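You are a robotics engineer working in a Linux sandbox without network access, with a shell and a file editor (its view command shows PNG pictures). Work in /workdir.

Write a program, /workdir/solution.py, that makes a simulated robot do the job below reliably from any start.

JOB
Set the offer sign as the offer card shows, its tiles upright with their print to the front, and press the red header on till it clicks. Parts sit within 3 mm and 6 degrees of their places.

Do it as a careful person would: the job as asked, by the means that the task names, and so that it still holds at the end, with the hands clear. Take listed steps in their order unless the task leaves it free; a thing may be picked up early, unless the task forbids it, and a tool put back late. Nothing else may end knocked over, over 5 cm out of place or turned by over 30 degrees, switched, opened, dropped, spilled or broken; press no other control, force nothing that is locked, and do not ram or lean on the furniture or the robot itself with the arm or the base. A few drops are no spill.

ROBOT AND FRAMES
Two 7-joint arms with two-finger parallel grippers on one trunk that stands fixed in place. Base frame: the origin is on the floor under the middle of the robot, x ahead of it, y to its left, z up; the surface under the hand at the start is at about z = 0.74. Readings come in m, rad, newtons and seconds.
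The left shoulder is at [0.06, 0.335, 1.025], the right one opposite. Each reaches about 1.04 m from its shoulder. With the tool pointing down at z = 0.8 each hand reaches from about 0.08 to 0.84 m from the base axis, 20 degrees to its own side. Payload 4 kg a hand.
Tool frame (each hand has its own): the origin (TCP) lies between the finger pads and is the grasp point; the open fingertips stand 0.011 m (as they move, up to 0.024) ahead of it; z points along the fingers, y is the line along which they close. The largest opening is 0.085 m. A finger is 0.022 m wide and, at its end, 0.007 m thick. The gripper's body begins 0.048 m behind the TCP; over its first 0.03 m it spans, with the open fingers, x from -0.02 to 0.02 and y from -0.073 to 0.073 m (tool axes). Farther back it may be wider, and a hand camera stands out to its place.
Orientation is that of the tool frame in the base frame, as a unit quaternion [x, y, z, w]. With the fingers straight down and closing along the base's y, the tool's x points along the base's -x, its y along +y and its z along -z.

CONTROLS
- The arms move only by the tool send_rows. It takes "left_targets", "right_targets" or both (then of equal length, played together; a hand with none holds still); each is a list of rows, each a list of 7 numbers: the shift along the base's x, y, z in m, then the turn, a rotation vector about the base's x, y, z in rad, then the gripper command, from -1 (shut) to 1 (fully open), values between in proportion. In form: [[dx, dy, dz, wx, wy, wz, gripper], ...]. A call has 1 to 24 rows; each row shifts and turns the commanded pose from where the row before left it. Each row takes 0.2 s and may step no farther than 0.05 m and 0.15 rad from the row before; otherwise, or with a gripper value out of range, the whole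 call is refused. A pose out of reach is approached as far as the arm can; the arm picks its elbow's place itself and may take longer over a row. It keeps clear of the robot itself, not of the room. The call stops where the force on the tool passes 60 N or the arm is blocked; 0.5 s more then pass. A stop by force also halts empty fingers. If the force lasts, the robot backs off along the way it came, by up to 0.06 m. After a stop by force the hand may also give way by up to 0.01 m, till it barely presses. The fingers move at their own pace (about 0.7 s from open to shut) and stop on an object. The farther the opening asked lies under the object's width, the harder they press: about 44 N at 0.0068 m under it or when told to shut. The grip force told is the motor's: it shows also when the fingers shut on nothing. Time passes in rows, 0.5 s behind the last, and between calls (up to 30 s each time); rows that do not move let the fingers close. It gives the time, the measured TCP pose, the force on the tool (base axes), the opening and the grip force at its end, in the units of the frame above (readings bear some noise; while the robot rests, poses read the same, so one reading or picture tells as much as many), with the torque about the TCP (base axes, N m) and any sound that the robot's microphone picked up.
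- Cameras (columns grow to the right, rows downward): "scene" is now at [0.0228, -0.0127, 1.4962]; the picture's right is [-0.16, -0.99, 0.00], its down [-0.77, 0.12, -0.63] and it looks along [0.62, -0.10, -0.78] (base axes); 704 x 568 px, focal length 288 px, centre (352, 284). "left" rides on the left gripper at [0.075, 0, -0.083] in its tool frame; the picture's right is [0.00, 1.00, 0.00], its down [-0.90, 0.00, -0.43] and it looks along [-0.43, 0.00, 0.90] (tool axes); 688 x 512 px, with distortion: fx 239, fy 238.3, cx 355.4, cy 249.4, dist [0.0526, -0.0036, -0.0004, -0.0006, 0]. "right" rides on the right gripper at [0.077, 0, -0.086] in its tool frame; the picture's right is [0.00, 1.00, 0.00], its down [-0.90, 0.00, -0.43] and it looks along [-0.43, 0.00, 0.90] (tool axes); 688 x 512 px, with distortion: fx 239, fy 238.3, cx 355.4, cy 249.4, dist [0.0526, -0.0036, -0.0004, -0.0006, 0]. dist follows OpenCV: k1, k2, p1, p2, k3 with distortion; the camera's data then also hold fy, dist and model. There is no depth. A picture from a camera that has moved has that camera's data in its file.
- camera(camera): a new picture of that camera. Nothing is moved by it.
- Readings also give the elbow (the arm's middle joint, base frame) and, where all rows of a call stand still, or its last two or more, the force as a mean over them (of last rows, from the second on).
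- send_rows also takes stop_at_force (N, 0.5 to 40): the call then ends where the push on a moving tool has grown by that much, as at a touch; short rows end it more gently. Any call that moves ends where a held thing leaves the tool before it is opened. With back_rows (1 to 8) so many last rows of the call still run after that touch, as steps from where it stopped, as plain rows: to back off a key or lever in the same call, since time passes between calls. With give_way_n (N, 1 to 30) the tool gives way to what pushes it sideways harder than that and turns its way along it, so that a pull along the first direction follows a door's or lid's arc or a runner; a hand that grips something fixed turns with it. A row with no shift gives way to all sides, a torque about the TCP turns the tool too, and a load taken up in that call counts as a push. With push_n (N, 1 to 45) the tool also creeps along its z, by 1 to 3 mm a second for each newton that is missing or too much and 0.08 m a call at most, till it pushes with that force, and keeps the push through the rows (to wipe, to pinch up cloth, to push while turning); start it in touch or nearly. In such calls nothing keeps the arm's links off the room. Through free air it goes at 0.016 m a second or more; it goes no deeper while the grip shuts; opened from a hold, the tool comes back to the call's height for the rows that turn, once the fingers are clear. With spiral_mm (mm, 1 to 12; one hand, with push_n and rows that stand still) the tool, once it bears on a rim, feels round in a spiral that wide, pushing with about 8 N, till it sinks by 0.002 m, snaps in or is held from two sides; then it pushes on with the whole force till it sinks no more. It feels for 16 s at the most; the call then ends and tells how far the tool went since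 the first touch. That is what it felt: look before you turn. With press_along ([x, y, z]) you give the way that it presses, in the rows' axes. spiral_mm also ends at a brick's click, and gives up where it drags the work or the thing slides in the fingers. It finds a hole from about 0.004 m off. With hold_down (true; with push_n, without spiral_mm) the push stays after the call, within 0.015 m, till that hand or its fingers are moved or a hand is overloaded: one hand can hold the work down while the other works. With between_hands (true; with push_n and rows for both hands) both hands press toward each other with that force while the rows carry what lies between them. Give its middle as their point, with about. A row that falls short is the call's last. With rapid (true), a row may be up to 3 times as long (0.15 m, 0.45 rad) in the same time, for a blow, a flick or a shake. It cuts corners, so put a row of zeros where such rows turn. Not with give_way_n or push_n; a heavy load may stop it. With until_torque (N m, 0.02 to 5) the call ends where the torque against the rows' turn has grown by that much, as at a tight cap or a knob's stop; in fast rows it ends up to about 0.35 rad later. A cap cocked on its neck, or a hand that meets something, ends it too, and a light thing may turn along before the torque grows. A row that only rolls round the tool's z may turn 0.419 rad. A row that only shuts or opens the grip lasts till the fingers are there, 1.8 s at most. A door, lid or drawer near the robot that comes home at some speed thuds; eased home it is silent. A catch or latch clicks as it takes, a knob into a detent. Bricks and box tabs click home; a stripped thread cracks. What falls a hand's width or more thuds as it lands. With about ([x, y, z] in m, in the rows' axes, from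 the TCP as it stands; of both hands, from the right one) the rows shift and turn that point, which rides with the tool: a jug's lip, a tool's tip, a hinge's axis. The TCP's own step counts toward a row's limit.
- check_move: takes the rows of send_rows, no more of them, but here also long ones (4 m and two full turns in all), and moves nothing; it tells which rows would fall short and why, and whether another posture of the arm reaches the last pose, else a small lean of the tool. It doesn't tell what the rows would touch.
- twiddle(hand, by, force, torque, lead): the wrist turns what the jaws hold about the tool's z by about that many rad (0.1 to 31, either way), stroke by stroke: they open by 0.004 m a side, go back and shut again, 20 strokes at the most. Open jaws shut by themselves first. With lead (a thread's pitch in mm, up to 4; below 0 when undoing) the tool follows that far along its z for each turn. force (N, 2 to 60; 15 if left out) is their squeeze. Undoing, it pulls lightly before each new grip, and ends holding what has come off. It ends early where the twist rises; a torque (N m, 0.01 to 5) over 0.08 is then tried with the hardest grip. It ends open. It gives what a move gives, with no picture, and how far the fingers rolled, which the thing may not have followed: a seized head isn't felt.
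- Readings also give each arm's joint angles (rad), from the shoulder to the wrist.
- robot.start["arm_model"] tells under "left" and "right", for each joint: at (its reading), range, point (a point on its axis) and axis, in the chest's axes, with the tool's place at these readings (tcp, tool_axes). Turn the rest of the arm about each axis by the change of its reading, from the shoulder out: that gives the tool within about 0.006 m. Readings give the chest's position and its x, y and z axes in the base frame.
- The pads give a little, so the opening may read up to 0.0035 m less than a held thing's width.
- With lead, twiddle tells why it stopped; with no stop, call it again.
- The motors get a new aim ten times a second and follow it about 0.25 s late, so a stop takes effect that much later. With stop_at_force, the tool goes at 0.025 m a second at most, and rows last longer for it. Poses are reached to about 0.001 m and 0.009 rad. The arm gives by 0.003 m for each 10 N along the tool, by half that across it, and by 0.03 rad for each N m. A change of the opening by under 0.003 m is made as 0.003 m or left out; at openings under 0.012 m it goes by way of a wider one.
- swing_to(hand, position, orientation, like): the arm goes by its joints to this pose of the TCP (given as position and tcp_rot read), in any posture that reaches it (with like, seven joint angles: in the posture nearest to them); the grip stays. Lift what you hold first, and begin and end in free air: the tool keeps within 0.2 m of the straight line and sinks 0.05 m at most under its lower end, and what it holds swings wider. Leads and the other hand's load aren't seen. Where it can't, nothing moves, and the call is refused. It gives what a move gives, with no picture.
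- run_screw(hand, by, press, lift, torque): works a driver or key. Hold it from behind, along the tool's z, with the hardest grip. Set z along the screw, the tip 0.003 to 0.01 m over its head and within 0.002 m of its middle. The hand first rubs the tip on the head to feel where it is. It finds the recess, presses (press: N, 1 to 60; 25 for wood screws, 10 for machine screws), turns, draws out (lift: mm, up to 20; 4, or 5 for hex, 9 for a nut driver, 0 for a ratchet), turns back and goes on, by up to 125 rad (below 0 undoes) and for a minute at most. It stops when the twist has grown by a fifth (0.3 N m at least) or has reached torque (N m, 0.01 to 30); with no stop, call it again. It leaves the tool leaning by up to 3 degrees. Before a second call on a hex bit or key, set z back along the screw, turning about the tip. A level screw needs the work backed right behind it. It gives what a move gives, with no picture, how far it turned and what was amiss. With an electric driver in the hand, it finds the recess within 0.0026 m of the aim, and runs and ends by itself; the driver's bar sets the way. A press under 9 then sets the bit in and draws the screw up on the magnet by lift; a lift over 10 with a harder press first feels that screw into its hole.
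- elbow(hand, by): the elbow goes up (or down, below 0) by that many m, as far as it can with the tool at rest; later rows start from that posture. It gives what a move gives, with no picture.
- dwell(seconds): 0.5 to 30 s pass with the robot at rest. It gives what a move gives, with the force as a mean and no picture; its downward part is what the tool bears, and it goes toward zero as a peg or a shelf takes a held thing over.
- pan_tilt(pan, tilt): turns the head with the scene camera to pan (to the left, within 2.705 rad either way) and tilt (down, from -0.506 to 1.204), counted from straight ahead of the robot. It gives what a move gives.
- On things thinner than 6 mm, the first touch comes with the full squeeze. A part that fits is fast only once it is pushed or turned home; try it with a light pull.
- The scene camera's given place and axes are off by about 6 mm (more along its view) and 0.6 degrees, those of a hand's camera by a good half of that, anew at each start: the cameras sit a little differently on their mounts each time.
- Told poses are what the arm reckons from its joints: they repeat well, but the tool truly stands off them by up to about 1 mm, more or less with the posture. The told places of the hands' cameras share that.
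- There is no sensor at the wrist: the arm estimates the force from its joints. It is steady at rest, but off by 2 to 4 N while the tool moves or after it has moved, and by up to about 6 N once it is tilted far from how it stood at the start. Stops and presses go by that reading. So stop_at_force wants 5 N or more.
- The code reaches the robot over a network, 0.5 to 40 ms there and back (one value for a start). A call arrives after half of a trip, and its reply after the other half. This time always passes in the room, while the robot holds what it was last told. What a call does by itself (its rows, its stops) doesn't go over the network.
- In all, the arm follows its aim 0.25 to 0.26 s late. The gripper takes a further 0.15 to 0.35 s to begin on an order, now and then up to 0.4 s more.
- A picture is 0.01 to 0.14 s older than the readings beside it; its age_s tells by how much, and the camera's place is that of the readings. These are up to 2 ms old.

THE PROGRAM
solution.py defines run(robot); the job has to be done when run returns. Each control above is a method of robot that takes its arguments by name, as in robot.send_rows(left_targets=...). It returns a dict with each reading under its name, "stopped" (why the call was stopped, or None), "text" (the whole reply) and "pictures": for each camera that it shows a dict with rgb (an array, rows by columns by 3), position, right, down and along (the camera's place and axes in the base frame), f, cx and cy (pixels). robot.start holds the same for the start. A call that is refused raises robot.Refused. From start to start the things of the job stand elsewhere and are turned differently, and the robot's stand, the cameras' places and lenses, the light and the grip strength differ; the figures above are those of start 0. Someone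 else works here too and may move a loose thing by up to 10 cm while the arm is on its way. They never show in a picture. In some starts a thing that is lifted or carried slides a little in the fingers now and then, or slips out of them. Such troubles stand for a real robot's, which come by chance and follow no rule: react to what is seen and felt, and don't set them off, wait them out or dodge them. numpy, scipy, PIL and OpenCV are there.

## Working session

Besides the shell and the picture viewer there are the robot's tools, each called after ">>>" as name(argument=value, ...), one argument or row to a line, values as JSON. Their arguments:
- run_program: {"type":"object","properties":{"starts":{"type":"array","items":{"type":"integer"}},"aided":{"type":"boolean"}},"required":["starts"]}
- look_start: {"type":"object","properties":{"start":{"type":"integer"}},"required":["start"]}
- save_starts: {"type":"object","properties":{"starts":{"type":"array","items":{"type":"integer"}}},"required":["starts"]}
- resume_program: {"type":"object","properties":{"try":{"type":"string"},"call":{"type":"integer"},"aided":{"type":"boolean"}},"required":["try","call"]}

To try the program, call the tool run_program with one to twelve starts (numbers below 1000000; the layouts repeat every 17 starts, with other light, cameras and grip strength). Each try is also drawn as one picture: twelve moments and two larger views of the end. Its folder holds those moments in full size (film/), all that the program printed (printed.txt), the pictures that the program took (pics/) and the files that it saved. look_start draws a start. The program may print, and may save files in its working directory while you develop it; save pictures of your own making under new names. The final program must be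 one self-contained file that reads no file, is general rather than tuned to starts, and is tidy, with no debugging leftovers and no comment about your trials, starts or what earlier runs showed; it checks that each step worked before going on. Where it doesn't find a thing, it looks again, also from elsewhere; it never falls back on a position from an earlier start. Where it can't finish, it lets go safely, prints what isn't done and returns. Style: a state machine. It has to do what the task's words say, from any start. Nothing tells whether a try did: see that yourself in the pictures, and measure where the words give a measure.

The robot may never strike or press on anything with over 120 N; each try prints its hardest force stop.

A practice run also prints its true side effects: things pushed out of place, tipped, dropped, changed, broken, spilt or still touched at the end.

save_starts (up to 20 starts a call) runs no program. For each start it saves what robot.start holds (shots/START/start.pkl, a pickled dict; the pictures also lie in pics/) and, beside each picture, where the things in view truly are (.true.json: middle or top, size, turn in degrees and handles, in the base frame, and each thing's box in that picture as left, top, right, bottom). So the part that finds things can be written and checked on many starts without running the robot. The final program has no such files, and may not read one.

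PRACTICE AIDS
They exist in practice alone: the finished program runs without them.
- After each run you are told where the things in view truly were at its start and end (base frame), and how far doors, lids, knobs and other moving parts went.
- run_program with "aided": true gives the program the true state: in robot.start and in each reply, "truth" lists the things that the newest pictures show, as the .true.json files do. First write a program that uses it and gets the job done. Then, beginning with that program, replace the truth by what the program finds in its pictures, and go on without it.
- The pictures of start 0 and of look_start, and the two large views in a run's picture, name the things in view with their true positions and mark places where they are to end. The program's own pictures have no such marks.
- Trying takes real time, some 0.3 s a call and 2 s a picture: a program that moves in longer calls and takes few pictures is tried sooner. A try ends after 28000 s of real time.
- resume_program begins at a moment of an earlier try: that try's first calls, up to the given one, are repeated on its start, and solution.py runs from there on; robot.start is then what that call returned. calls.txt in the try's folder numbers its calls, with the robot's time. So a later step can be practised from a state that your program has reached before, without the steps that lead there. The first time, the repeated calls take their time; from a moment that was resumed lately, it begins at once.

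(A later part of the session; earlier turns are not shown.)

View /workdir/runs/002_start6/pics/000_scene.png

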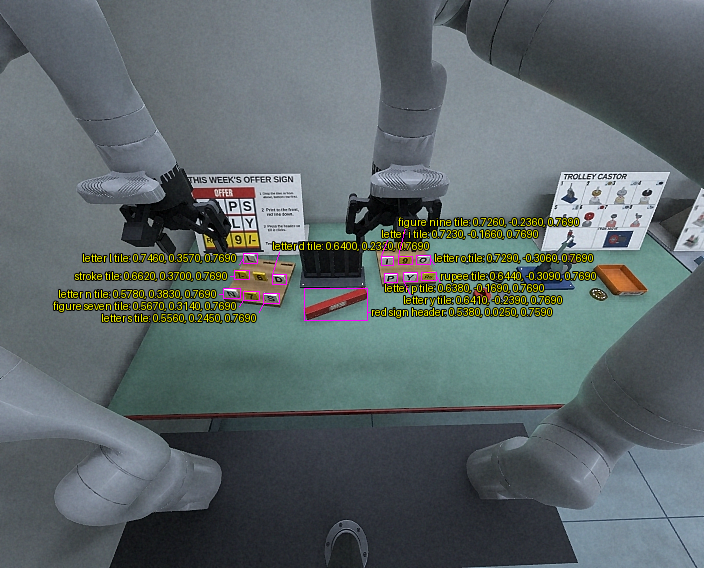

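View /workdir/runs/002_start6/pics/000_right.png

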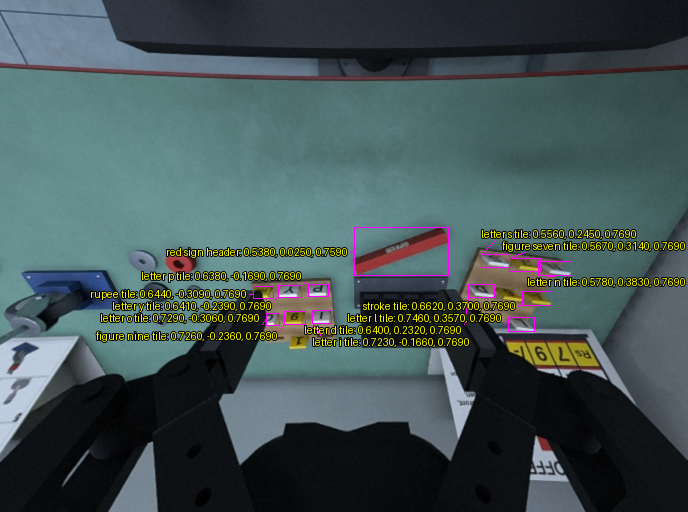

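```bash
mkdir -p /workdir/dev; cd /workdir; cat > dev/base.py <<'EOF'
import math, time, pickle
import numpy as np, cv2
from scipy.spatial.transform import Rotation as Rot
DOWN = np.array([[-1.,0,0],[0,1,0],[0,0,-1]])
def rz(a): return Rot.from_rotvec([0,0,a]).as_matrix()
def ry(a): return Rot.from_rotvec([0,a,0]).as_matrix()
def rx(a): return Rot.from_rotvec([a,0,0]).as_matrix()
D=math.radians
class Bot:
    def __init__(s, robot):
        s.r=robot; s.last=robot.start; s.g={'left':1.,'right':1.}; s.n=0
    def pose(s,h):
        return np.array(s.last[h+'_position']), Rot.from_quat(s.last[h+'_tcp_rot']).as_matrix()
    def move(s,h,p=None,R=None,g=None,step=0.04,turn=0.12,**kw):
        p0,R0=s.pose(h)
        p=p0 if p is None else np.array(p,float); R=R0 if R is None else R
        if g is not None: s.g[h]=g
        d=p-p0; w=Rot.from_matrix(R@R0.T).as_rotvec()
        n=max(1,math.ceil(np.linalg.norm(d)/step),math.ceil(np.linalg.norm(w)/turn))
        rows=[[*(d/n),*(w/n),s.g[h]] for _ in range(n)]
        while rows:
            t=time.time()
            s.last=s.r.send_rows(**{h+'_targets':[[float(x) for x in r] for r in rows[:24]]},**kw); rows=rows[24:]
            p1,R1=s.pose(h)
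            print('move',h,np.round(p,4),'->',p1,'ang',round(float(np.linalg.norm(Rot.from_matrix(R@R1.T).as_rotvec())),4),'F',s.last[h+'_force'],'gap',s.last[h+'_finger_gap'],s.last['stopped'],list(s.last.get('pictures',{})),'t',s.last['time'],round(time.time()-t,1))
            if s.last['stopped']: break
        return s.last
    def look(s,c,name):
        t=time.time()
        r=s.r.camera(camera=c); pic=r['pictures'][c]
        s.n+=1
        cv2.imwrite(f'x{s.n:02d}_{name}.png',pic['rgb'][:,:,::-1])
        pickle.dump({'pic':dict(pic),'last':{k:v for k,v in s.last.items() if k!='pictures'}},open(f'x{s.n:02d}_{name}.pkl','wb'))
        print('look',c,name,round(time.time()-t,1))
        return pic
EOF
cat > dev/e1.py <<'EOF'
def run(robot):
    b=Bot(robot)
    print([a for a in dir(robot)])
    r=b.move('left',[0.55,0.25,1.0],ry(D(-55))@DOWN)
    print(r['text']); print({k:v for k,v in r.items() if k not in('text','pictures')})
    b.look('left','card')
    b.move('left',[0.66,0.25,0.93],ry(D(-45))@DOWN)
    b.look('left','card2')
    b.move('left',[0.4,0.35,1.05],DOWN)
    b.move('right',[0.60,-0.095,1.0],DOWN)
    b.look('right','frame_a')
    b.move('right',[0.665,-0.095,0.96],DOWN)
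    b.look('right','frame_b')
    b.move('right',[0.72,-0.095,0.96],DOWN)
    b.look('right','frame_c')
    b.move('right',[0.665,-0.095,0.97],rz(D(90))@DOWN)
    b.look('right','frame_side')
    b.move('right',[0.56,-0.095,0.97],DOWN)
    b.move('right',[0.58,-0.095,0.85],ry(D(-40))@DOWN)
    b.look('right','frame_front')
    b.move('right',[0.45,-0.095,0.9],DOWN)
    b.look('right','header')
    b.move('right',[0.5,-0.35,0.85],DOWN)
    b.look('right','standR')
    b.move('right',[0.35,-0.4,1.05],DOWN)
    b.look('scene','scene')
EOF
cat dev/base.py dev/e1.py > solution.py
```

```text
(no output)
```

>>> run_program(
  starts=[0],
  aided=true,
)

```text
start 0: the program ran to its end; ended at 26 s after 22 calls; force stops 0; side effects: none; picture: runs/003_start0/film.png
truly, at the start (base frame, m): letter n tile middle [0.535, 0.218, 0.769], turned -65.0 degrees; figure seven tile middle [0.565, 0.155, 0.769], turned -65.0 degrees; letter s tile middle [0.595, 0.092, 0.769], turned -65.0 degrees; stroke tile middle [0.612, 0.255, 0.769], turned -65.0 degrees; letter d tile middle [0.672, 0.128, 0.769], turned -65.0 degrees; letter l tile middle [0.688, 0.291, 0.769], turned -65.0 degrees; letter p tile middle [0.557, -0.287, 0.769], turned -114.0 degrees; letter y tile middle [0.528, -0.351, 0.769], turned -114.0 degrees; rupee tile middle [0.499, -0.414, 0.769], turned -114.0 degrees; letter i tile middle [0.634, -0.322, 0.769], turned -114.0 degrees; figure nine tile middle [0.605, -0.386, 0.769], turned -114.0 degrees; letter o tile middle [0.576, -0.449, 0.769], turned -114.0 degrees; red sign header middle [0.505, -0.072, 0.759], turned -63.0 degrees; figure six tile middle [0.642, 0.192, 0.769], turned -65.0 degrees; tile stand middle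 [0.642, 0.192, 0.748], turned -65.0 degrees; tile stand middle [0.605, -0.386, 0.748], turned -114.0 degrees
truly, at the end (base frame, m): letter n tile middle [0.535, 0.218, 0.769], turned -65.0 degrees; figure seven tile middle [0.565, 0.155, 0.769], turned -65.0 degrees; letter s tile middle [0.595, 0.092, 0.769], turned -65.0 degrees; stroke tile middle [0.612, 0.255, 0.769], turned -65.0 degrees; letter d tile middle [0.672, 0.128, 0.769], turned -65.0 degrees; letter l tile middle [0.688, 0.291, 0.769], turned -65.0 degrees; letter p tile middle [0.557, -0.287, 0.769], turned -114.0 degrees; letter y tile middle [0.528, -0.351, 0.769], turned -114.0 degrees; rupee tile middle [0.499, -0.414, 0.769], turned -114.0 degrees; letter i tile middle [0.634, -0.322, 0.769], turned -114.0 degrees; figure nine tile middle [0.605, -0.386, 0.769], turned -114.0 degrees; letter o tile middle [0.576, -0.449, 0.769], turned -114.0 degrees; red sign header middle [0.505, -0.072, 0.759], turned -63.0 degrees; tile stand middle [0.605, -0.386, 0.748], turned -114.0 degrees; figure six tile middle [0.642, 0.192, 0.769], turned -65.0 degrees; tile stand middle [0.642, 0.192, 0.748], turned -65.0 degrees
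0.044, 0.008, 0.046], 'yaw': -114.0, 'tilt': 0, 'foot_top_z': [0.746, 0.792]}, {'name': 'figure nine tile', 'centre': [0.605, -0.386, 0.769], 'size': [0.044, 0.008, 0.046], 'yaw': -114.0, 'tilt': 0, 'foot_top_z': [0.746, 0.792]}, {'name': 'letter o tile', 'centre': [0.576, -0.449, 0.769], 'size': [0.044, 0.008, 0.046], 'yaw': -114.0, 'tilt': 0, 'foot_top_z': [0.746, 0.792]}, {'name': 'red sign header', 'centre': [0.505, -0.072, 0.759], 'size': [0.22, 0.026, 0.038], 'yaw': -63.0, 'tilt': 0, 'foot_top_z': [0.74, 0.778]}, {'name': 'figure six tile', 'centre': [0.642, 0.192, 0.769], 'size': [0.044, 0.008, 0.046], 'yaw': -65.0, 'tilt': 0, 'foot_top_z': [0.746, 0.792]}, {'name': 'tile stand', 'centre': [0.642, 0.192, 0.748], 'size': [0.2, 0.2, 0.016], 'yaw': -65.0, 'tilt': 0, 'foot_top_z': [0.74, 0.756]}, {'name': 'offer card', 'centre': [0.894, 0.23, 0.873], 'size': [0.42, 0.193, 0.265], 'yaw': -90.0, 'tilt': 0, 'foot_top_z': [0.74, 1.005]}]}
look left card 0.8
move left [0.66 0.25 0.93] -> [0.6601 0.2491 0.9296] ang 0.0024 F [-0.7, 3.0, 3.3] gap 0.0852 None [] t 5.5 0.9
look left card2 0.7
move left [0.4  0.35 1.05] -> [0.3991 0.3505 1.0501] ang 0.0028 F [3.6, -0.1, 2.8] gap 0.0852 None [] t 8.6 1.8
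move right [ 0.6   -0.095  1.   ] -> [ 0.5999 -0.0951  1.0012] ang 0.0 F [0.4, -0.4, -0.3] gap 0.0852 None [] t 11.0 1.5
look right frame_a 0.7
move right [ 0.665 -0.095  0.96 ] -> [ 0.6652 -0.0949  0.9596] ang 0.004 F [0.1, -1.2, 0.4] gap 0.0852 None [] t 12.1 0.7
look right frame_b 0.6
move right [ 0.72  -0.095  0.96 ] -> [ 0.7143 -0.0958  0.959 ] ang 0.0075 F [-0.5, -0.7, -0.9] gap 0.0852 None [] t 13.5 0.9
look right frame_c 0.6
move right [ 0.665 -0.095  0.97 ] -> [ 0.6954 -0.095   0.9621] ang 1.0222 F [1.7, 1.0, 0.4] gap 0.0852 None [] t 17.2 2.3
look right frame_side 0.7
move right [ 0.56  -0.095  0.97 ] -> [ 0.559  -0.0952  0.9703] ang 0.0057 F [3.2, -1.3, 0.5] gap 0.0852 None [] t 18.9 1.0
move right [ 0.58  -0.095  0.85 ] -> [ 0.5796 -0.0947  0.8492] ang 0.0072 F [3.0, 0.6, 0.2] gap 0.0852 None [] t 20.8 1.3
look right frame_front 0.9
move right [ 0.45  -0.095  0.9  ] -> [ 0.4504 -0.0944  0.901 ] ang 0.006 F [1.7, 1.4, -2.5] gap 0.0852 None [] t 22.6 1.2
look right header 1.0
move right [ 0.5  -0.35  0.85] -> [ 0.5001 -0.3512  0.8487] ang 0.0082 F [1.7, 1.2, -0.8] gap 0.0852 None [] t 24.5 1.2
look right standR 0.8
move right [ 0.35 -0.4   1.05] -> [ 0.3505 -0.3997  1.0514] ang 0.0082 F [0.9, -0.4, -0.5] gap 0.0852 None [] t 26.4 1.3
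look scene scene 0.8
```

```bash
cd /workdir; ls -R runs/003_start0; cat runs/003_start0/calls.txt | cut -c1-200; head -c 3500 runs/003_start0/printed.txt
```

```text
runs/003_start0:
calls.txt
film
film.png
pics
printed.txt
solution.py
x01_card.pkl
x01_card.png
x02_card2.pkl
x02_card2.png
x03_frame_a.pkl
x03_frame_a.png
x04_frame_b.pkl
x04_frame_b.png
x05_frame_c.pkl
x05_frame_c.png
x06_frame_side.pkl
x06_frame_side.png
x07_frame_front.pkl
x07_frame_front.png
x08_header.pkl
x08_header.png
x09_standR.pkl
x09_standR.png
x10_scene.pkl
x10_scene.png

runs/003_start0/film:
00_0s.png
01_6s.png
02_6s.png
03_11s.png
04_11s.png
05_17s.png
06_17s.png
07_23s.png
08_23s.png
09_26s.png
10_26s.png
11_26s.png

runs/003_start0/pics:
000_left.json
000_left.png
000_right.json
000_right.png
000_scene.json
000_scene.png
002_left.json
002_left.png
005_left.json
005_left.png
009_right.json
009_right.png
011_right.json
011_right.png
013_right.json
013_right.png
016_right.json
016_right.png
019_right.json
019_right.png
022_right.json
022_right.png
024_right.json
024_right.png
026_scene.json
026_scene.png
1 4.0 s send_rows
2 4.0 s camera
3 5.5 s send_rows
4 5.5 s camera
5 8.6 s send_rows
6 11.0 s send_rows
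7 11.0 s camera
8 12.1 s send_rows
9 12.1 s camera
10 13.5 s send_rows
11 13.6 s camera
12 17.2 s send_rows
13 17.2 s camera
14 18.9 s send_rows
15 20.8 s send_rows
16 20.8 s camera
17 22.6 s send_rows
18 22.6 s camera
19 24.5 s send_rows
20 24.5 s camera
21 26.4 s send_rows
22 26.4 s camera
['Refused', '__class__', '__copy__', '__deepcopy__', '__delattr__', '__dict__', '__dir__', '__doc__', '__eq__', '__firstlineno__', '__format__', '__ge__', '__getattr__', '__getattribute__', '__getstate__', '__gt__', '__hash__', '__init__', '__init_subclass__', '__le__', '__lt__', '__module__', '__ne__', '__new__', '__reduce__', '__reduce_ex__', '__repr__', '__setattr__', '__sizeof__', '__static_attributes__', '__str__', '__subclasshook__', '__weakref__', '_answer', '_n', 'start']
move left [0.55 0.25 1.  ] -> [0.5499 0.2507 1.0003] ang 0.005 F [-0.4, 3.4, 2.4] gap 0.0852 None [] t 4.0 2.4
time: 4.0
left_position: [0.5499, 0.2507, 1.0003]
left_tcp_rot: [-0.001, 0.887, 0.002, 0.463]
left_force: [-0.4, 3.4, 2.4]
left_moment: [0.06, 0.26, -0.57]
left_finger_gap: 0.0852
left_grip_force: 0.0
left_joint angles: [0.047, 0.197, -0.321, 2.363, 2.349, 0.483, 0.569]
left_elbow: [0.1411, 0.3321, 1.4381]
right_position: [0.4157, -0.1959, 1.0998]
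right_tcp_rot: [0.0, 1.0, 0.0, 0.0]
right_force: [1.8, 0.2, 0.8]
right_moment: [-0.04, 0.23, -0.03]
right_finger_gap: 0.0852
right_grip_force: 0.0
right_joint angles: [-0.501, 0.375, -1.241, 1.482, 0.354, 1.534, 2.412]
right_elbow: [0.186, -0.41, 1.4178]
left joints allow a turn about the tool's z of: [3.142, -4.189]
chest position: [-0.0001, -0.0001, 1.0247]
chest axes: [[1.0, 0.0, 0.0], [0.0, 1.0, 0.0], [0.0, 0.0, 1.0]]
head pan, tilt: [-0.159, 0.888]
{'stopped': None, 'time': 4.0, 'left_position': [0.5499, 0.2507, 1.0003], 'left_tcp_rot': [-0.001, 0.887, 0.002, 0.463], 'left_force': [-0.4, 3.4, 2.4], 'left_moment': [0.06, 0.26, -0.57], 'left_finger_gap': 0.0852, 'left_grip_force': 0.0, 'left_joint angles': [0.047, 0.197, -0.321, 2.363, 2.349, 0.483, 0.569], 'left_elbow': [0.1411, 0.3321, 1.4381], 'right_position': [0.4157, -0.1959, 1.0998], 'right_tcp_rot': [0.0, 1.0, 0.0, 0.0], 'right_force': [1.8, 0.2, 0.8], 'right_moment': [-0.04, 0.23, -0.03], 'right_finger_gap': 0.0852, 'right_grip_force': 0.0, 'right_joint angles': [-0.501, 0.375, -1.241, 1.482, 0.354, 1.534, 2.412], 'right_elbow': [0.186, -0.41, 1.4178], "left joints allow a turn about the tool's z of": [3.142, -4.189], 'chest position': [-0.0001, -0.0001, 1.0247], 'chest axes': [[1.0, 0.0, 0.0], [0.0, 1.0, 0.0], [0.0, 0.0, 1.0]], 'head pan, tilt': [-0.159, 0.888], 'truth': [{'name': 'letter n tile', 'centre': [0.535, 0.218, 0.769], 'size': [0.044, 0.008, 0.046], 'yaw': -65.0, 'tilt': 0, 'foot_top_z': [0.746, 0.792]}, {'name': 'figure seven tile', 'centre': [0.565, 0.155, 0.769], 'size': [0.044, 0.008, 0.046], 'yaw': -65.0, 'tilt': 0, 'foot_top_z': [0.746, 0.792]}, {'name': 'letter s tile', 'centre': [0.595, 0.092, 0.769], 'size': [0.044, 0.008, 0.046], 'yaw': -65.0, 'tilt': 0, 'foot_top_z': [0.746, 0.792]}, {'name':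 'stroke tile', 'centre': [0.612, 0.255, 0.769], 'size': [0.044, 0.008, 0.046], 'yaw': -65.0, 'tilt': 0, 'foot_top_z': [0.746, 0.792]}, {'name': 'letter d tile', 'centre': [0.672, 0.128, 0.769], 'size': [0.044, 0.008, 0.046], 'yaw': -65.0, 'tilt': 0, 'foot_top_z': [0.746, 0.792]}, {'name': 'letter l tile', 'centre': [0.688, 0.291, 0.769], 'size': [0.044, 0.008, 0.046], 'yaw': -65.0, 'tilt': 0, 'foot_top_z': [0.746, 0.792]}, {'name': 'letter p tile', 'centre': [0.557, -0.287, 0.769], 'size': [0.044, 0.008, 0.046], 'yaw': -114.0, 'tilt': 0, 'foot_top_z': [0.746, 0.792]}, {'name': 'letter y tile', 'centre': [0.528, -0.351, 0.769], 'size': [0.044, 0.008, 0.046], 'yaw': -114.0, 'tilt': 0, 'foot_top_z': [0.746, 0.792]}, {'name': 'rupee tile', 
```

View /workdir/runs/003_start0/x01_card.png

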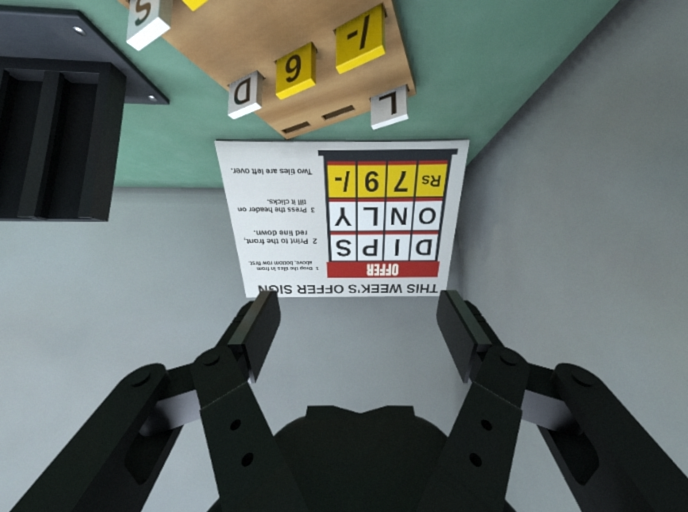

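```bash
cd /workdir; cat > dev/sheet.py <<'EOF'
import sys,cv2,numpy as np
# usage: sheet.py out cols scale gamma [crop x0,y0,x1,y1|-] files...
out=sys.argv[1]; cols=int(sys.argv[2]); sc=float(sys.argv[3]); gm=float(sys.argv[4]); crop=sys.argv[5]; files=sys.argv[6:]
ims=[]
for f in files:
    im=cv2.imread(f)
    if crop!='-':
        x0,y0,x1,y1=map(int,crop.split(',')); im=im[y0:y1,x0:x1]
    im=cv2.resize(im,None,fx=sc,fy=sc,interpolation=cv2.INTER_CUBIC if sc>1 else cv2.INTER_AREA)
    im=(255*(im/255.)**gm).astype(np.uint8)
    cv2.putText(im,'/'.join(f.split('/')[-2:])[-38:],(3,14),0,0.45,(0,255,255),1)
    ims.append(im)
h=max(i.shape[0] for i in ims); w=max(i.shape[1] for i in ims)
rows=(len(ims)+cols-1)//cols
W=np.zeros((rows*h,cols*w,3),np.uint8)
for k,im in enumerate(ims): W[k//cols*h:k//cols*h+im.shape[0],k%cols*w:k%cols*w+im.shape[1]]=im
cv2.imwrite(out,W)
EOF
python3 dev/sheet.py pics/a.png 2 1.3 0.6 - runs/003_start0/x0[3457]*.png
```

```text
(no output)
```

View /workdir/pics/a.png

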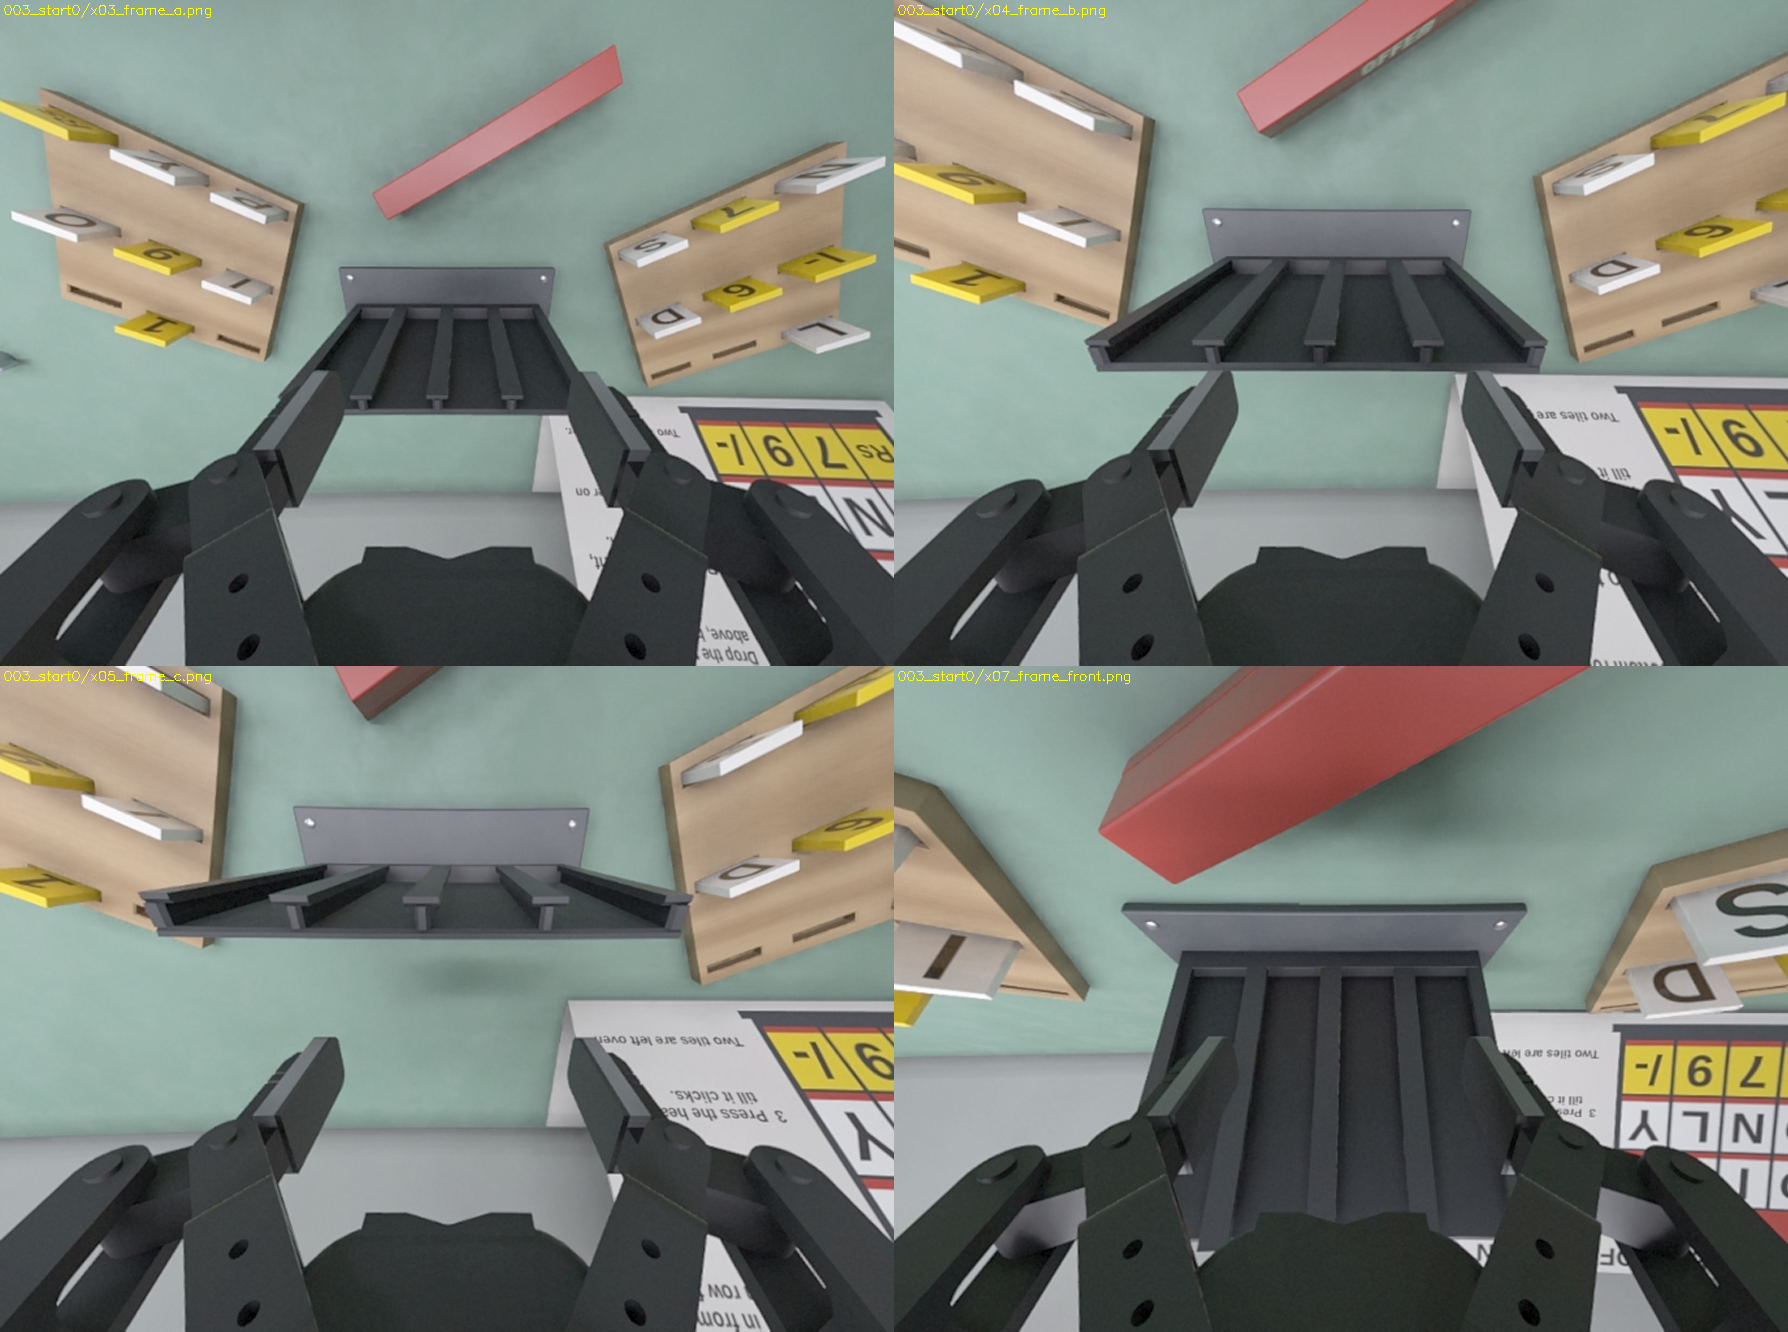

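```bash
cd /workdir; python3 dev/sheet.py pics/a.png 1 4 0.5 90,120,550,250 runs/003_start0/x05*.png;  python3 dev/sheet.py pics/b.png 1 4 0.5 90,180,550,310 runs/003_start0/x04*.png; python3 dev/sheet.py pics/c.png 1 4 0.5 90,130,550,380 runs/003_start0/x06*.png; python3 -c "
import cv2,numpy as np
cv2.imwrite('pics/a.png',np.vstack([cv2.imread('pics/%s.png'%k) for k in 'ab']))"
```

```text
(no output)
```

View /workdir/pics/a.png

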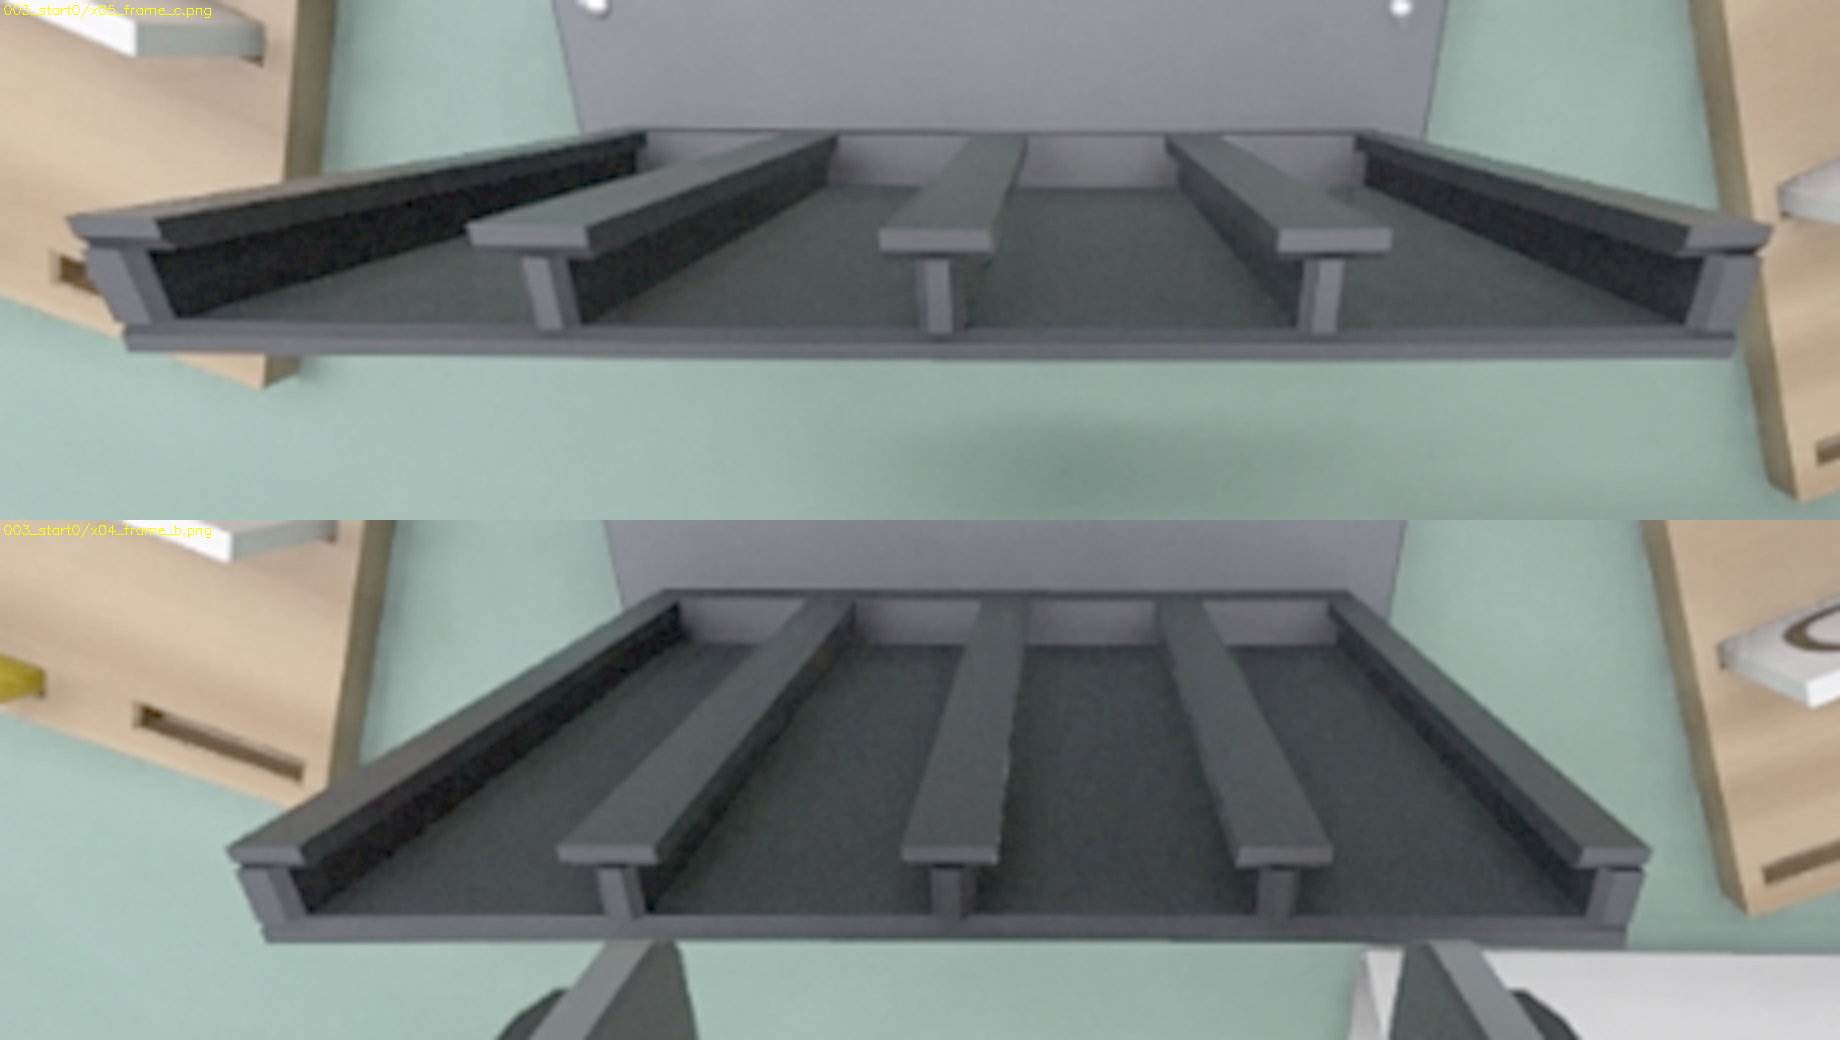

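View /workdir/runs/003_start0/x09_standR.png

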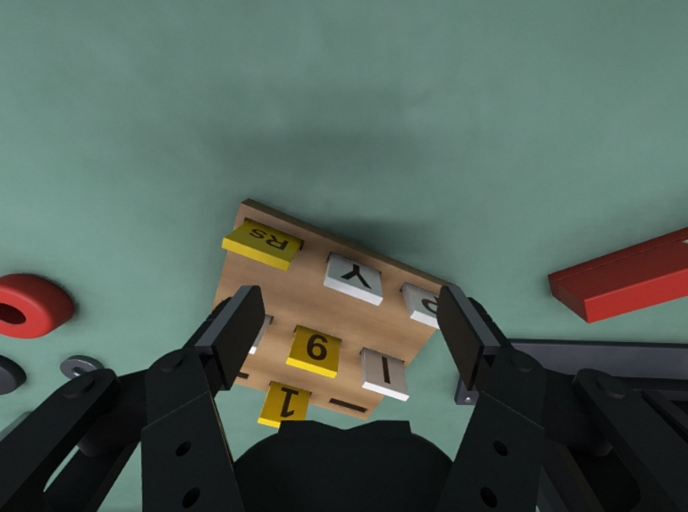

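```bash
cd /workdir; python3 -c "
import pickle,numpy as np
np.set_printoptions(precision=4,suppress=True,linewidth=200)
from scipy.spatial.transform import Rotation as Rot
for i in range(17):
    s=pickle.load(open(f'shots/{i}/start.pkl','rb'))
    o=[]
    for h in ['left','right']:
        R=Rot.from_quat(s[h+'_tcp_rot']).as_matrix(); c=s['pictures'][h]
        o.append(R.T@(c['position']-s[h+'_position'])); o.append(R.T@c['along'])
    print(i,s['left_joint angles'],s['right_joint angles'],*o)
"
python3 dev/sheet.py pics/a.png 4 1.2 0.7 160,250,560,512 shots/{0,1,2,3,4,5,6,7}/pics/000_left.png shots/{0,1,2,3,4,5,6,7}/pics/000_right.png
```

```text
0 [0.07, 0.229, -0.433, 1.417, 0.096, 1.517, 2.644] [-0.501, 0.377, -1.241, 1.482, 0.354, 1.534, 2.412] [ 0.0749 -0.0004 -0.0828] [-0.4318 -0.0002  0.9019] [ 0.0763  0.0009 -0.086 ] [-0.431   0.0006  0.9023]
1 [-0.216, 0.215, -0.717, 1.48, 0.141, 1.499, 2.642] [0.572, 0.052, 0.023, 1.377, -0.002, 1.712, 2.59] [ 0.0771  0.0007 -0.086 ] [-0.4294 -0.0004  0.9031] [ 0.0775 -0.0003 -0.0857] [-0.4301  0.0006  0.9028]
2 [0.288, 0.124, -0.368, 1.401, 0.044, 1.625, 2.491] [-0.394, 0.229, -0.939, 1.374, 0.183, 1.628, 2.62] [ 0.0774  0.0006 -0.086 ] [-0.4294 -0.0015  0.9031] [ 0.0775 -0.0005 -0.0857] [-0.4297 -0.0023  0.903 ]
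3 [-0.049, 0.253, -0.62, 1.316, 0.147, 1.616, 2.595] [0.564, 0.099, -0.023, 1.264, 0.002, 1.778, 2.555] [ 0.0767 -0.0008 -0.0861] [-0.4306  0.0016  0.9026] [ 0.0759  0.0003 -0.0859] [-0.4301  0.0002  0.9029]
4 [0.063, 0.237, -0.45, 1.436, 0.103, 1.492, 2.632] [0.531, 0.131, -0.103, 1.319, 0.014, 1.691, 2.51] [ 0.0775  0.0006 -0.0861] [-0.4316  0.0008  0.902 ] [ 0.0774 -0.0004 -0.0855] [-0.4312  0.0009  0.9022]
5 [0.0, 0.351, -0.684, 1.415, 0.222, 1.452, 2.459] [2.264, -0.34, 1.553, 1.41, 0.346, 1.728, 2.487] [ 0.0761 -0.0005 -0.0859] [-0.4308 -0.0004  0.9025] [ 0.0759  0.0004 -0.0857] [-0.4312 -0.0006  0.9023]
6 [2.168, -0.52, 1.227, 1.466, 0.504, 1.829, 2.293] [0.634, 0.208, -0.059, 1.19, 0.012, 1.744, 2.452] [ 0.0774 -0.0001 -0.0859] [-0.4292 -0.0001  0.9033] [ 0.0769 -0.0013 -0.0859] [-0.4304 -0.0007  0.9026]
7 [-0.044, 0.124, -0.401, 1.429, 0.049, 1.597, 2.787] [-0.269, 0.253, -0.834, 1.463, 0.187, 1.506, 2.581] [ 0.0773 -0.0008 -0.0863] [-0.429   0.0009  0.9033] [ 0.0764 -0.0003 -0.0858] [-0.4291  0.0003  0.9033]
8 [0.028, 0.339, -0.634, 1.421, 0.199, 1.447, 2.482] [-0.602, 0.258, -1.192, 1.401, 0.241, 1.639, 2.583] [ 0.0775  0.0008 -0.0859] [-0.4298  0.0004  0.9029] [ 0.0776 -0.0006 -0.0854] [-0.4301  0.0007  0.9028]
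9 [0.035, 0.258, -0.534, 1.276, 0.131, 1.642, 2.597] [0.435, 0.056, -0.119, 1.306, 0.007, 1.778, 2.588] [ 0.0768  0.0007 -0.0863] [-0.4296  0.0006  0.903 ] [ 0.0776  0.0004 -0.0856] [-0.4294  0.0001  0.9031]
10 [-0.459, 0.33, -1.147, 1.445, 0.3, 1.555, 2.471] [0.553, 0.063, -0.005, 1.339, 0.0, 1.74, 2.585] [ 0.0766  0.0009 -0.0862] [-0.4294 -0.0004  0.9032] [ 0.0779  0.0001 -0.0859] [-0.4294 -0.001   0.9031]
11 [0.147, 0.319, -0.487, 1.307, 0.145, 1.55, 2.524] [-0.684, 0.332, -1.344, 1.515, 0.323, 1.55, 2.489] [ 0.0772  0.0007 -0.086 ] [-0.4295  0.0015  0.903 ] [ 0.0774 -0.0003 -0.0859] [-0.4291  0.0014  0.9032]
12 [2.185, -0.426, 1.429, 1.592, 0.422, 1.609, 2.389] [0.19, 0.323, -0.45, 1.222, 0.136, 1.625, 2.531] [ 0.0757  0.0003 -0.0862] [-0.4318  0.0012  0.9021] [ 0.077   0.0011 -0.0858] [-0.4315  0.0002  0.9021]
13 [-0.23, 0.134, -0.614, 1.393, 0.079, 1.639, 2.766] [0.614, 0.168, -0.044, 1.279, 0.007, 1.696, 2.485] [ 0.0785 -0.0005 -0.0852] [-0.4296  0.0019  0.903 ] [ 0.0763  0.0008 -0.0852] [-0.4304  0.001   0.9026]
14 [0.496, 0.044, -0.047, 1.381, 0.002, 1.719, 2.597] [0.55, 0.091, -0.037, 1.321, 0.005, 1.731, 2.557] [ 0.0776 -0.0002 -0.0861] [-0.4295 -0.0009  0.9031] [ 0.0771 -0.0011 -0.0855] [-0.4301 -0.0004  0.9028]
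15 [-0.138, 0.124, -0.501, 1.393, 0.059, 1.639, 2.787] [-0.517, 0.365, -1.239, 1.489, 0.344, 1.531, 2.429] [ 0.0769  0.0008 -0.0859] [-0.4318 -0.0007  0.902 ] [ 0.0776 -0.0001 -0.0859] [-0.4305  0.0002  0.9026]
16 [0.504, 0.164, -0.169, 1.243, 0.031, 1.74, 2.48] [-0.021, 0.253, -0.588, 1.288, 0.14, 1.641, 2.599] [ 0.076  -0.0002 -0.0858] [-0.4307  0.0014  0.9026] [ 0.0768  0.001  -0.0856] [-0.431   0.0002  0.9023]
```

View /workdir/pics/a.png

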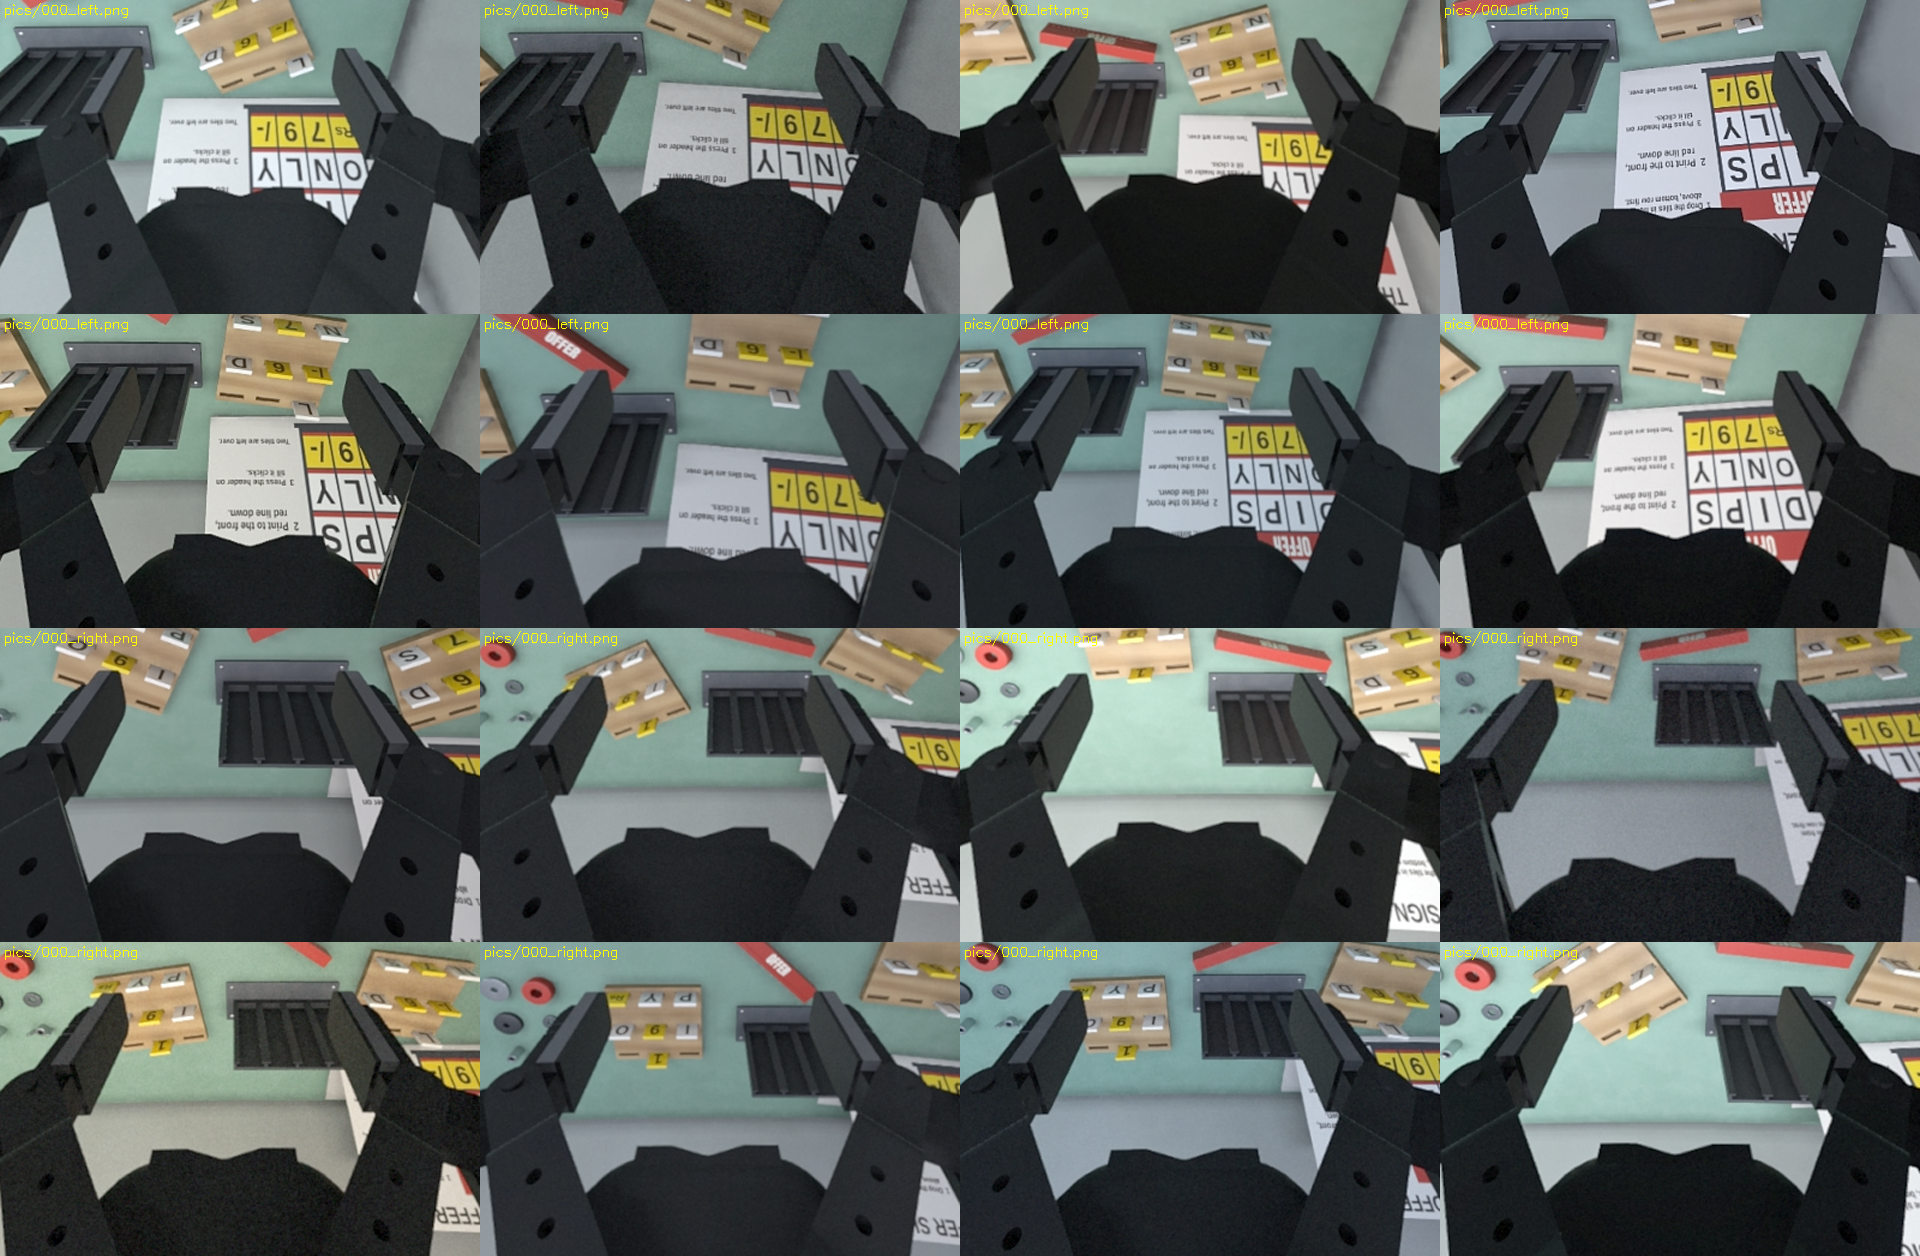

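```bash
cd /workdir; python3 -c "
import pickle,numpy as np
s=pickle.load(open('shots/5/start.pkl','rb')); c=s['pictures']['scene']
for u,v,z in [(294,299,.745),(369,291,.745),(293,244,.9),(364,238,.9)]:
    d=c['along']+(u-c['cx'])/c['f']*c['right']+(v-c['cy'])/c['f']*c['down']
    print(c['position']+d*(z-c['position'][2])/d[2])
"; python3 -c "
import json
for t in json.load(open('/workdir/shots/5/pics/000_right.true.json'))['things']: print(t)"
```

```text
[0.73798669 0.05853099 0.745     ]
[ 0.73543973 -0.17982152  0.745     ]
[0.81513145 0.03969717 0.9       ]
[ 0.81108539 -0.17338673  0.9       ]
{'name': 'letter n tile', 'centre': [0.535, 0.272, 0.769], 'size': [0.044, 0.008, 0.046], 'yaw': -97.0, 'tilt': 0, 'foot_top_z': [0.746, 0.792], 'box': [573, 237, 612, 250]}
{'name': 'figure seven tile', 'centre': [0.526, 0.203, 0.769], 'size': [0.044, 0.008, 0.046], 'yaw': -97.0, 'tilt': 0, 'foot_top_z': [0.746, 0.792], 'box': [541, 233, 578, 246]}
{'name': 'letter s tile', 'centre': [0.518, 0.133, 0.769], 'size': [0.044, 0.008, 0.046], 'yaw': -97.0, 'tilt': 0, 'foot_top_z': [0.746, 0.792], 'box': [510, 230, 543, 242]}
{'name': 'stroke tile', 'centre': [0.619, 0.262, 0.769], 'size': [0.044, 0.008, 0.046], 'yaw': -97.0, 'tilt': 0, 'foot_top_z': [0.746, 0.792], 'box': [554, 270, 589, 284]}
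{'name': 'letter d tile', 'centre': [0.602, 0.123, 0.769], 'size': [0.044, 0.008, 0.046], 'yaw': -97.0, 'tilt': 0, 'foot_top_z': [0.746, 0.792], 'box': [495, 264, 525, 278]}
{'name': 'letter l tile', 'centre': [0.704, 0.252, 0.769], 'size': [0.044, 0.008, 0.046], 'yaw': -97.0, 'tilt': 0, 'foot_top_z': [0.746, 0.792], 'box': [538, 300, 569, 314]}
{'name': 'letter p tile', 'centre': [0.678, -0.287, 0.769], 'size': [0.044, 0.008, 0.046], 'yaw': -90.0, 'tilt': 0, 'foot_top_z': [0.746, 0.792], 'box': [321, 291, 341, 304]}
{'name': 'letter y tile', 'centre': [0.678, -0.357, 0.769], 'size': [0.044, 0.008, 0.046], 'yaw': -90.0, 'tilt': 0, 'foot_top_z': [0.746, 0.792], 'box': [292, 291, 313, 304]}
{'name': 'rupee tile', 'centre': [0.678, -0.427, 0.769], 'size': [0.044, 0.008, 0.046], 'yaw': -90.0, 'tilt': 0, 'foot_top_z': [0.746, 0.792], 'box': [266, 292, 285, 304]}
{'name': 'letter i tile', 'centre': [0.763, -0.287, 0.769], 'size': [0.044, 0.008, 0.046], 'yaw': -90.0, 'tilt': 0, 'foot_top_z': [0.746, 0.792], 'box': [324, 318, 342, 331]}
{'name': 'figure nine tile', 'centre': [0.763, -0.357, 0.769], 'size': [0.044, 0.008, 0.046], 'yaw': -90.0, 'tilt': 0, 'foot_top_z': [0.746, 0.792], 'box': [296, 318, 316, 331]}
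{'name': 'letter o tile', 'centre': [0.763, -0.427, 0.769], 'size': [0.044, 0.008, 0.046], 'yaw': -90.0, 'tilt': 0, 'foot_top_z': [0.746, 0.792], 'box': [267, 318, 289, 332]}
{'name': 'red sign header', 'centre': [0.606, -0.107, 0.753], 'size': [0.22, 0.026, 0.038], 'yaw': -134.0, 'tilt': 90, 'foot_top_z': [0.74, 0.766], 'box': [368, 231, 441, 301]}
{'name': 'figure six tile', 'centre': [0.611, 0.193, 0.769], 'size': [0.044, 0.008, 0.046], 'yaw': -97.0, 'tilt': 0, 'foot_top_z': [0.746, 0.792], 'box': [524, 267, 557, 281]}
{'name': 'tile stand', 'centre': [0.611, 0.193, 0.748], 'size': [0.2, 0.2, 0.016], 'yaw': -97.0, 'tilt': 0, 'foot_top_z': [0.74, 0.756], 'box': [475, 222, 603, 308]}
```

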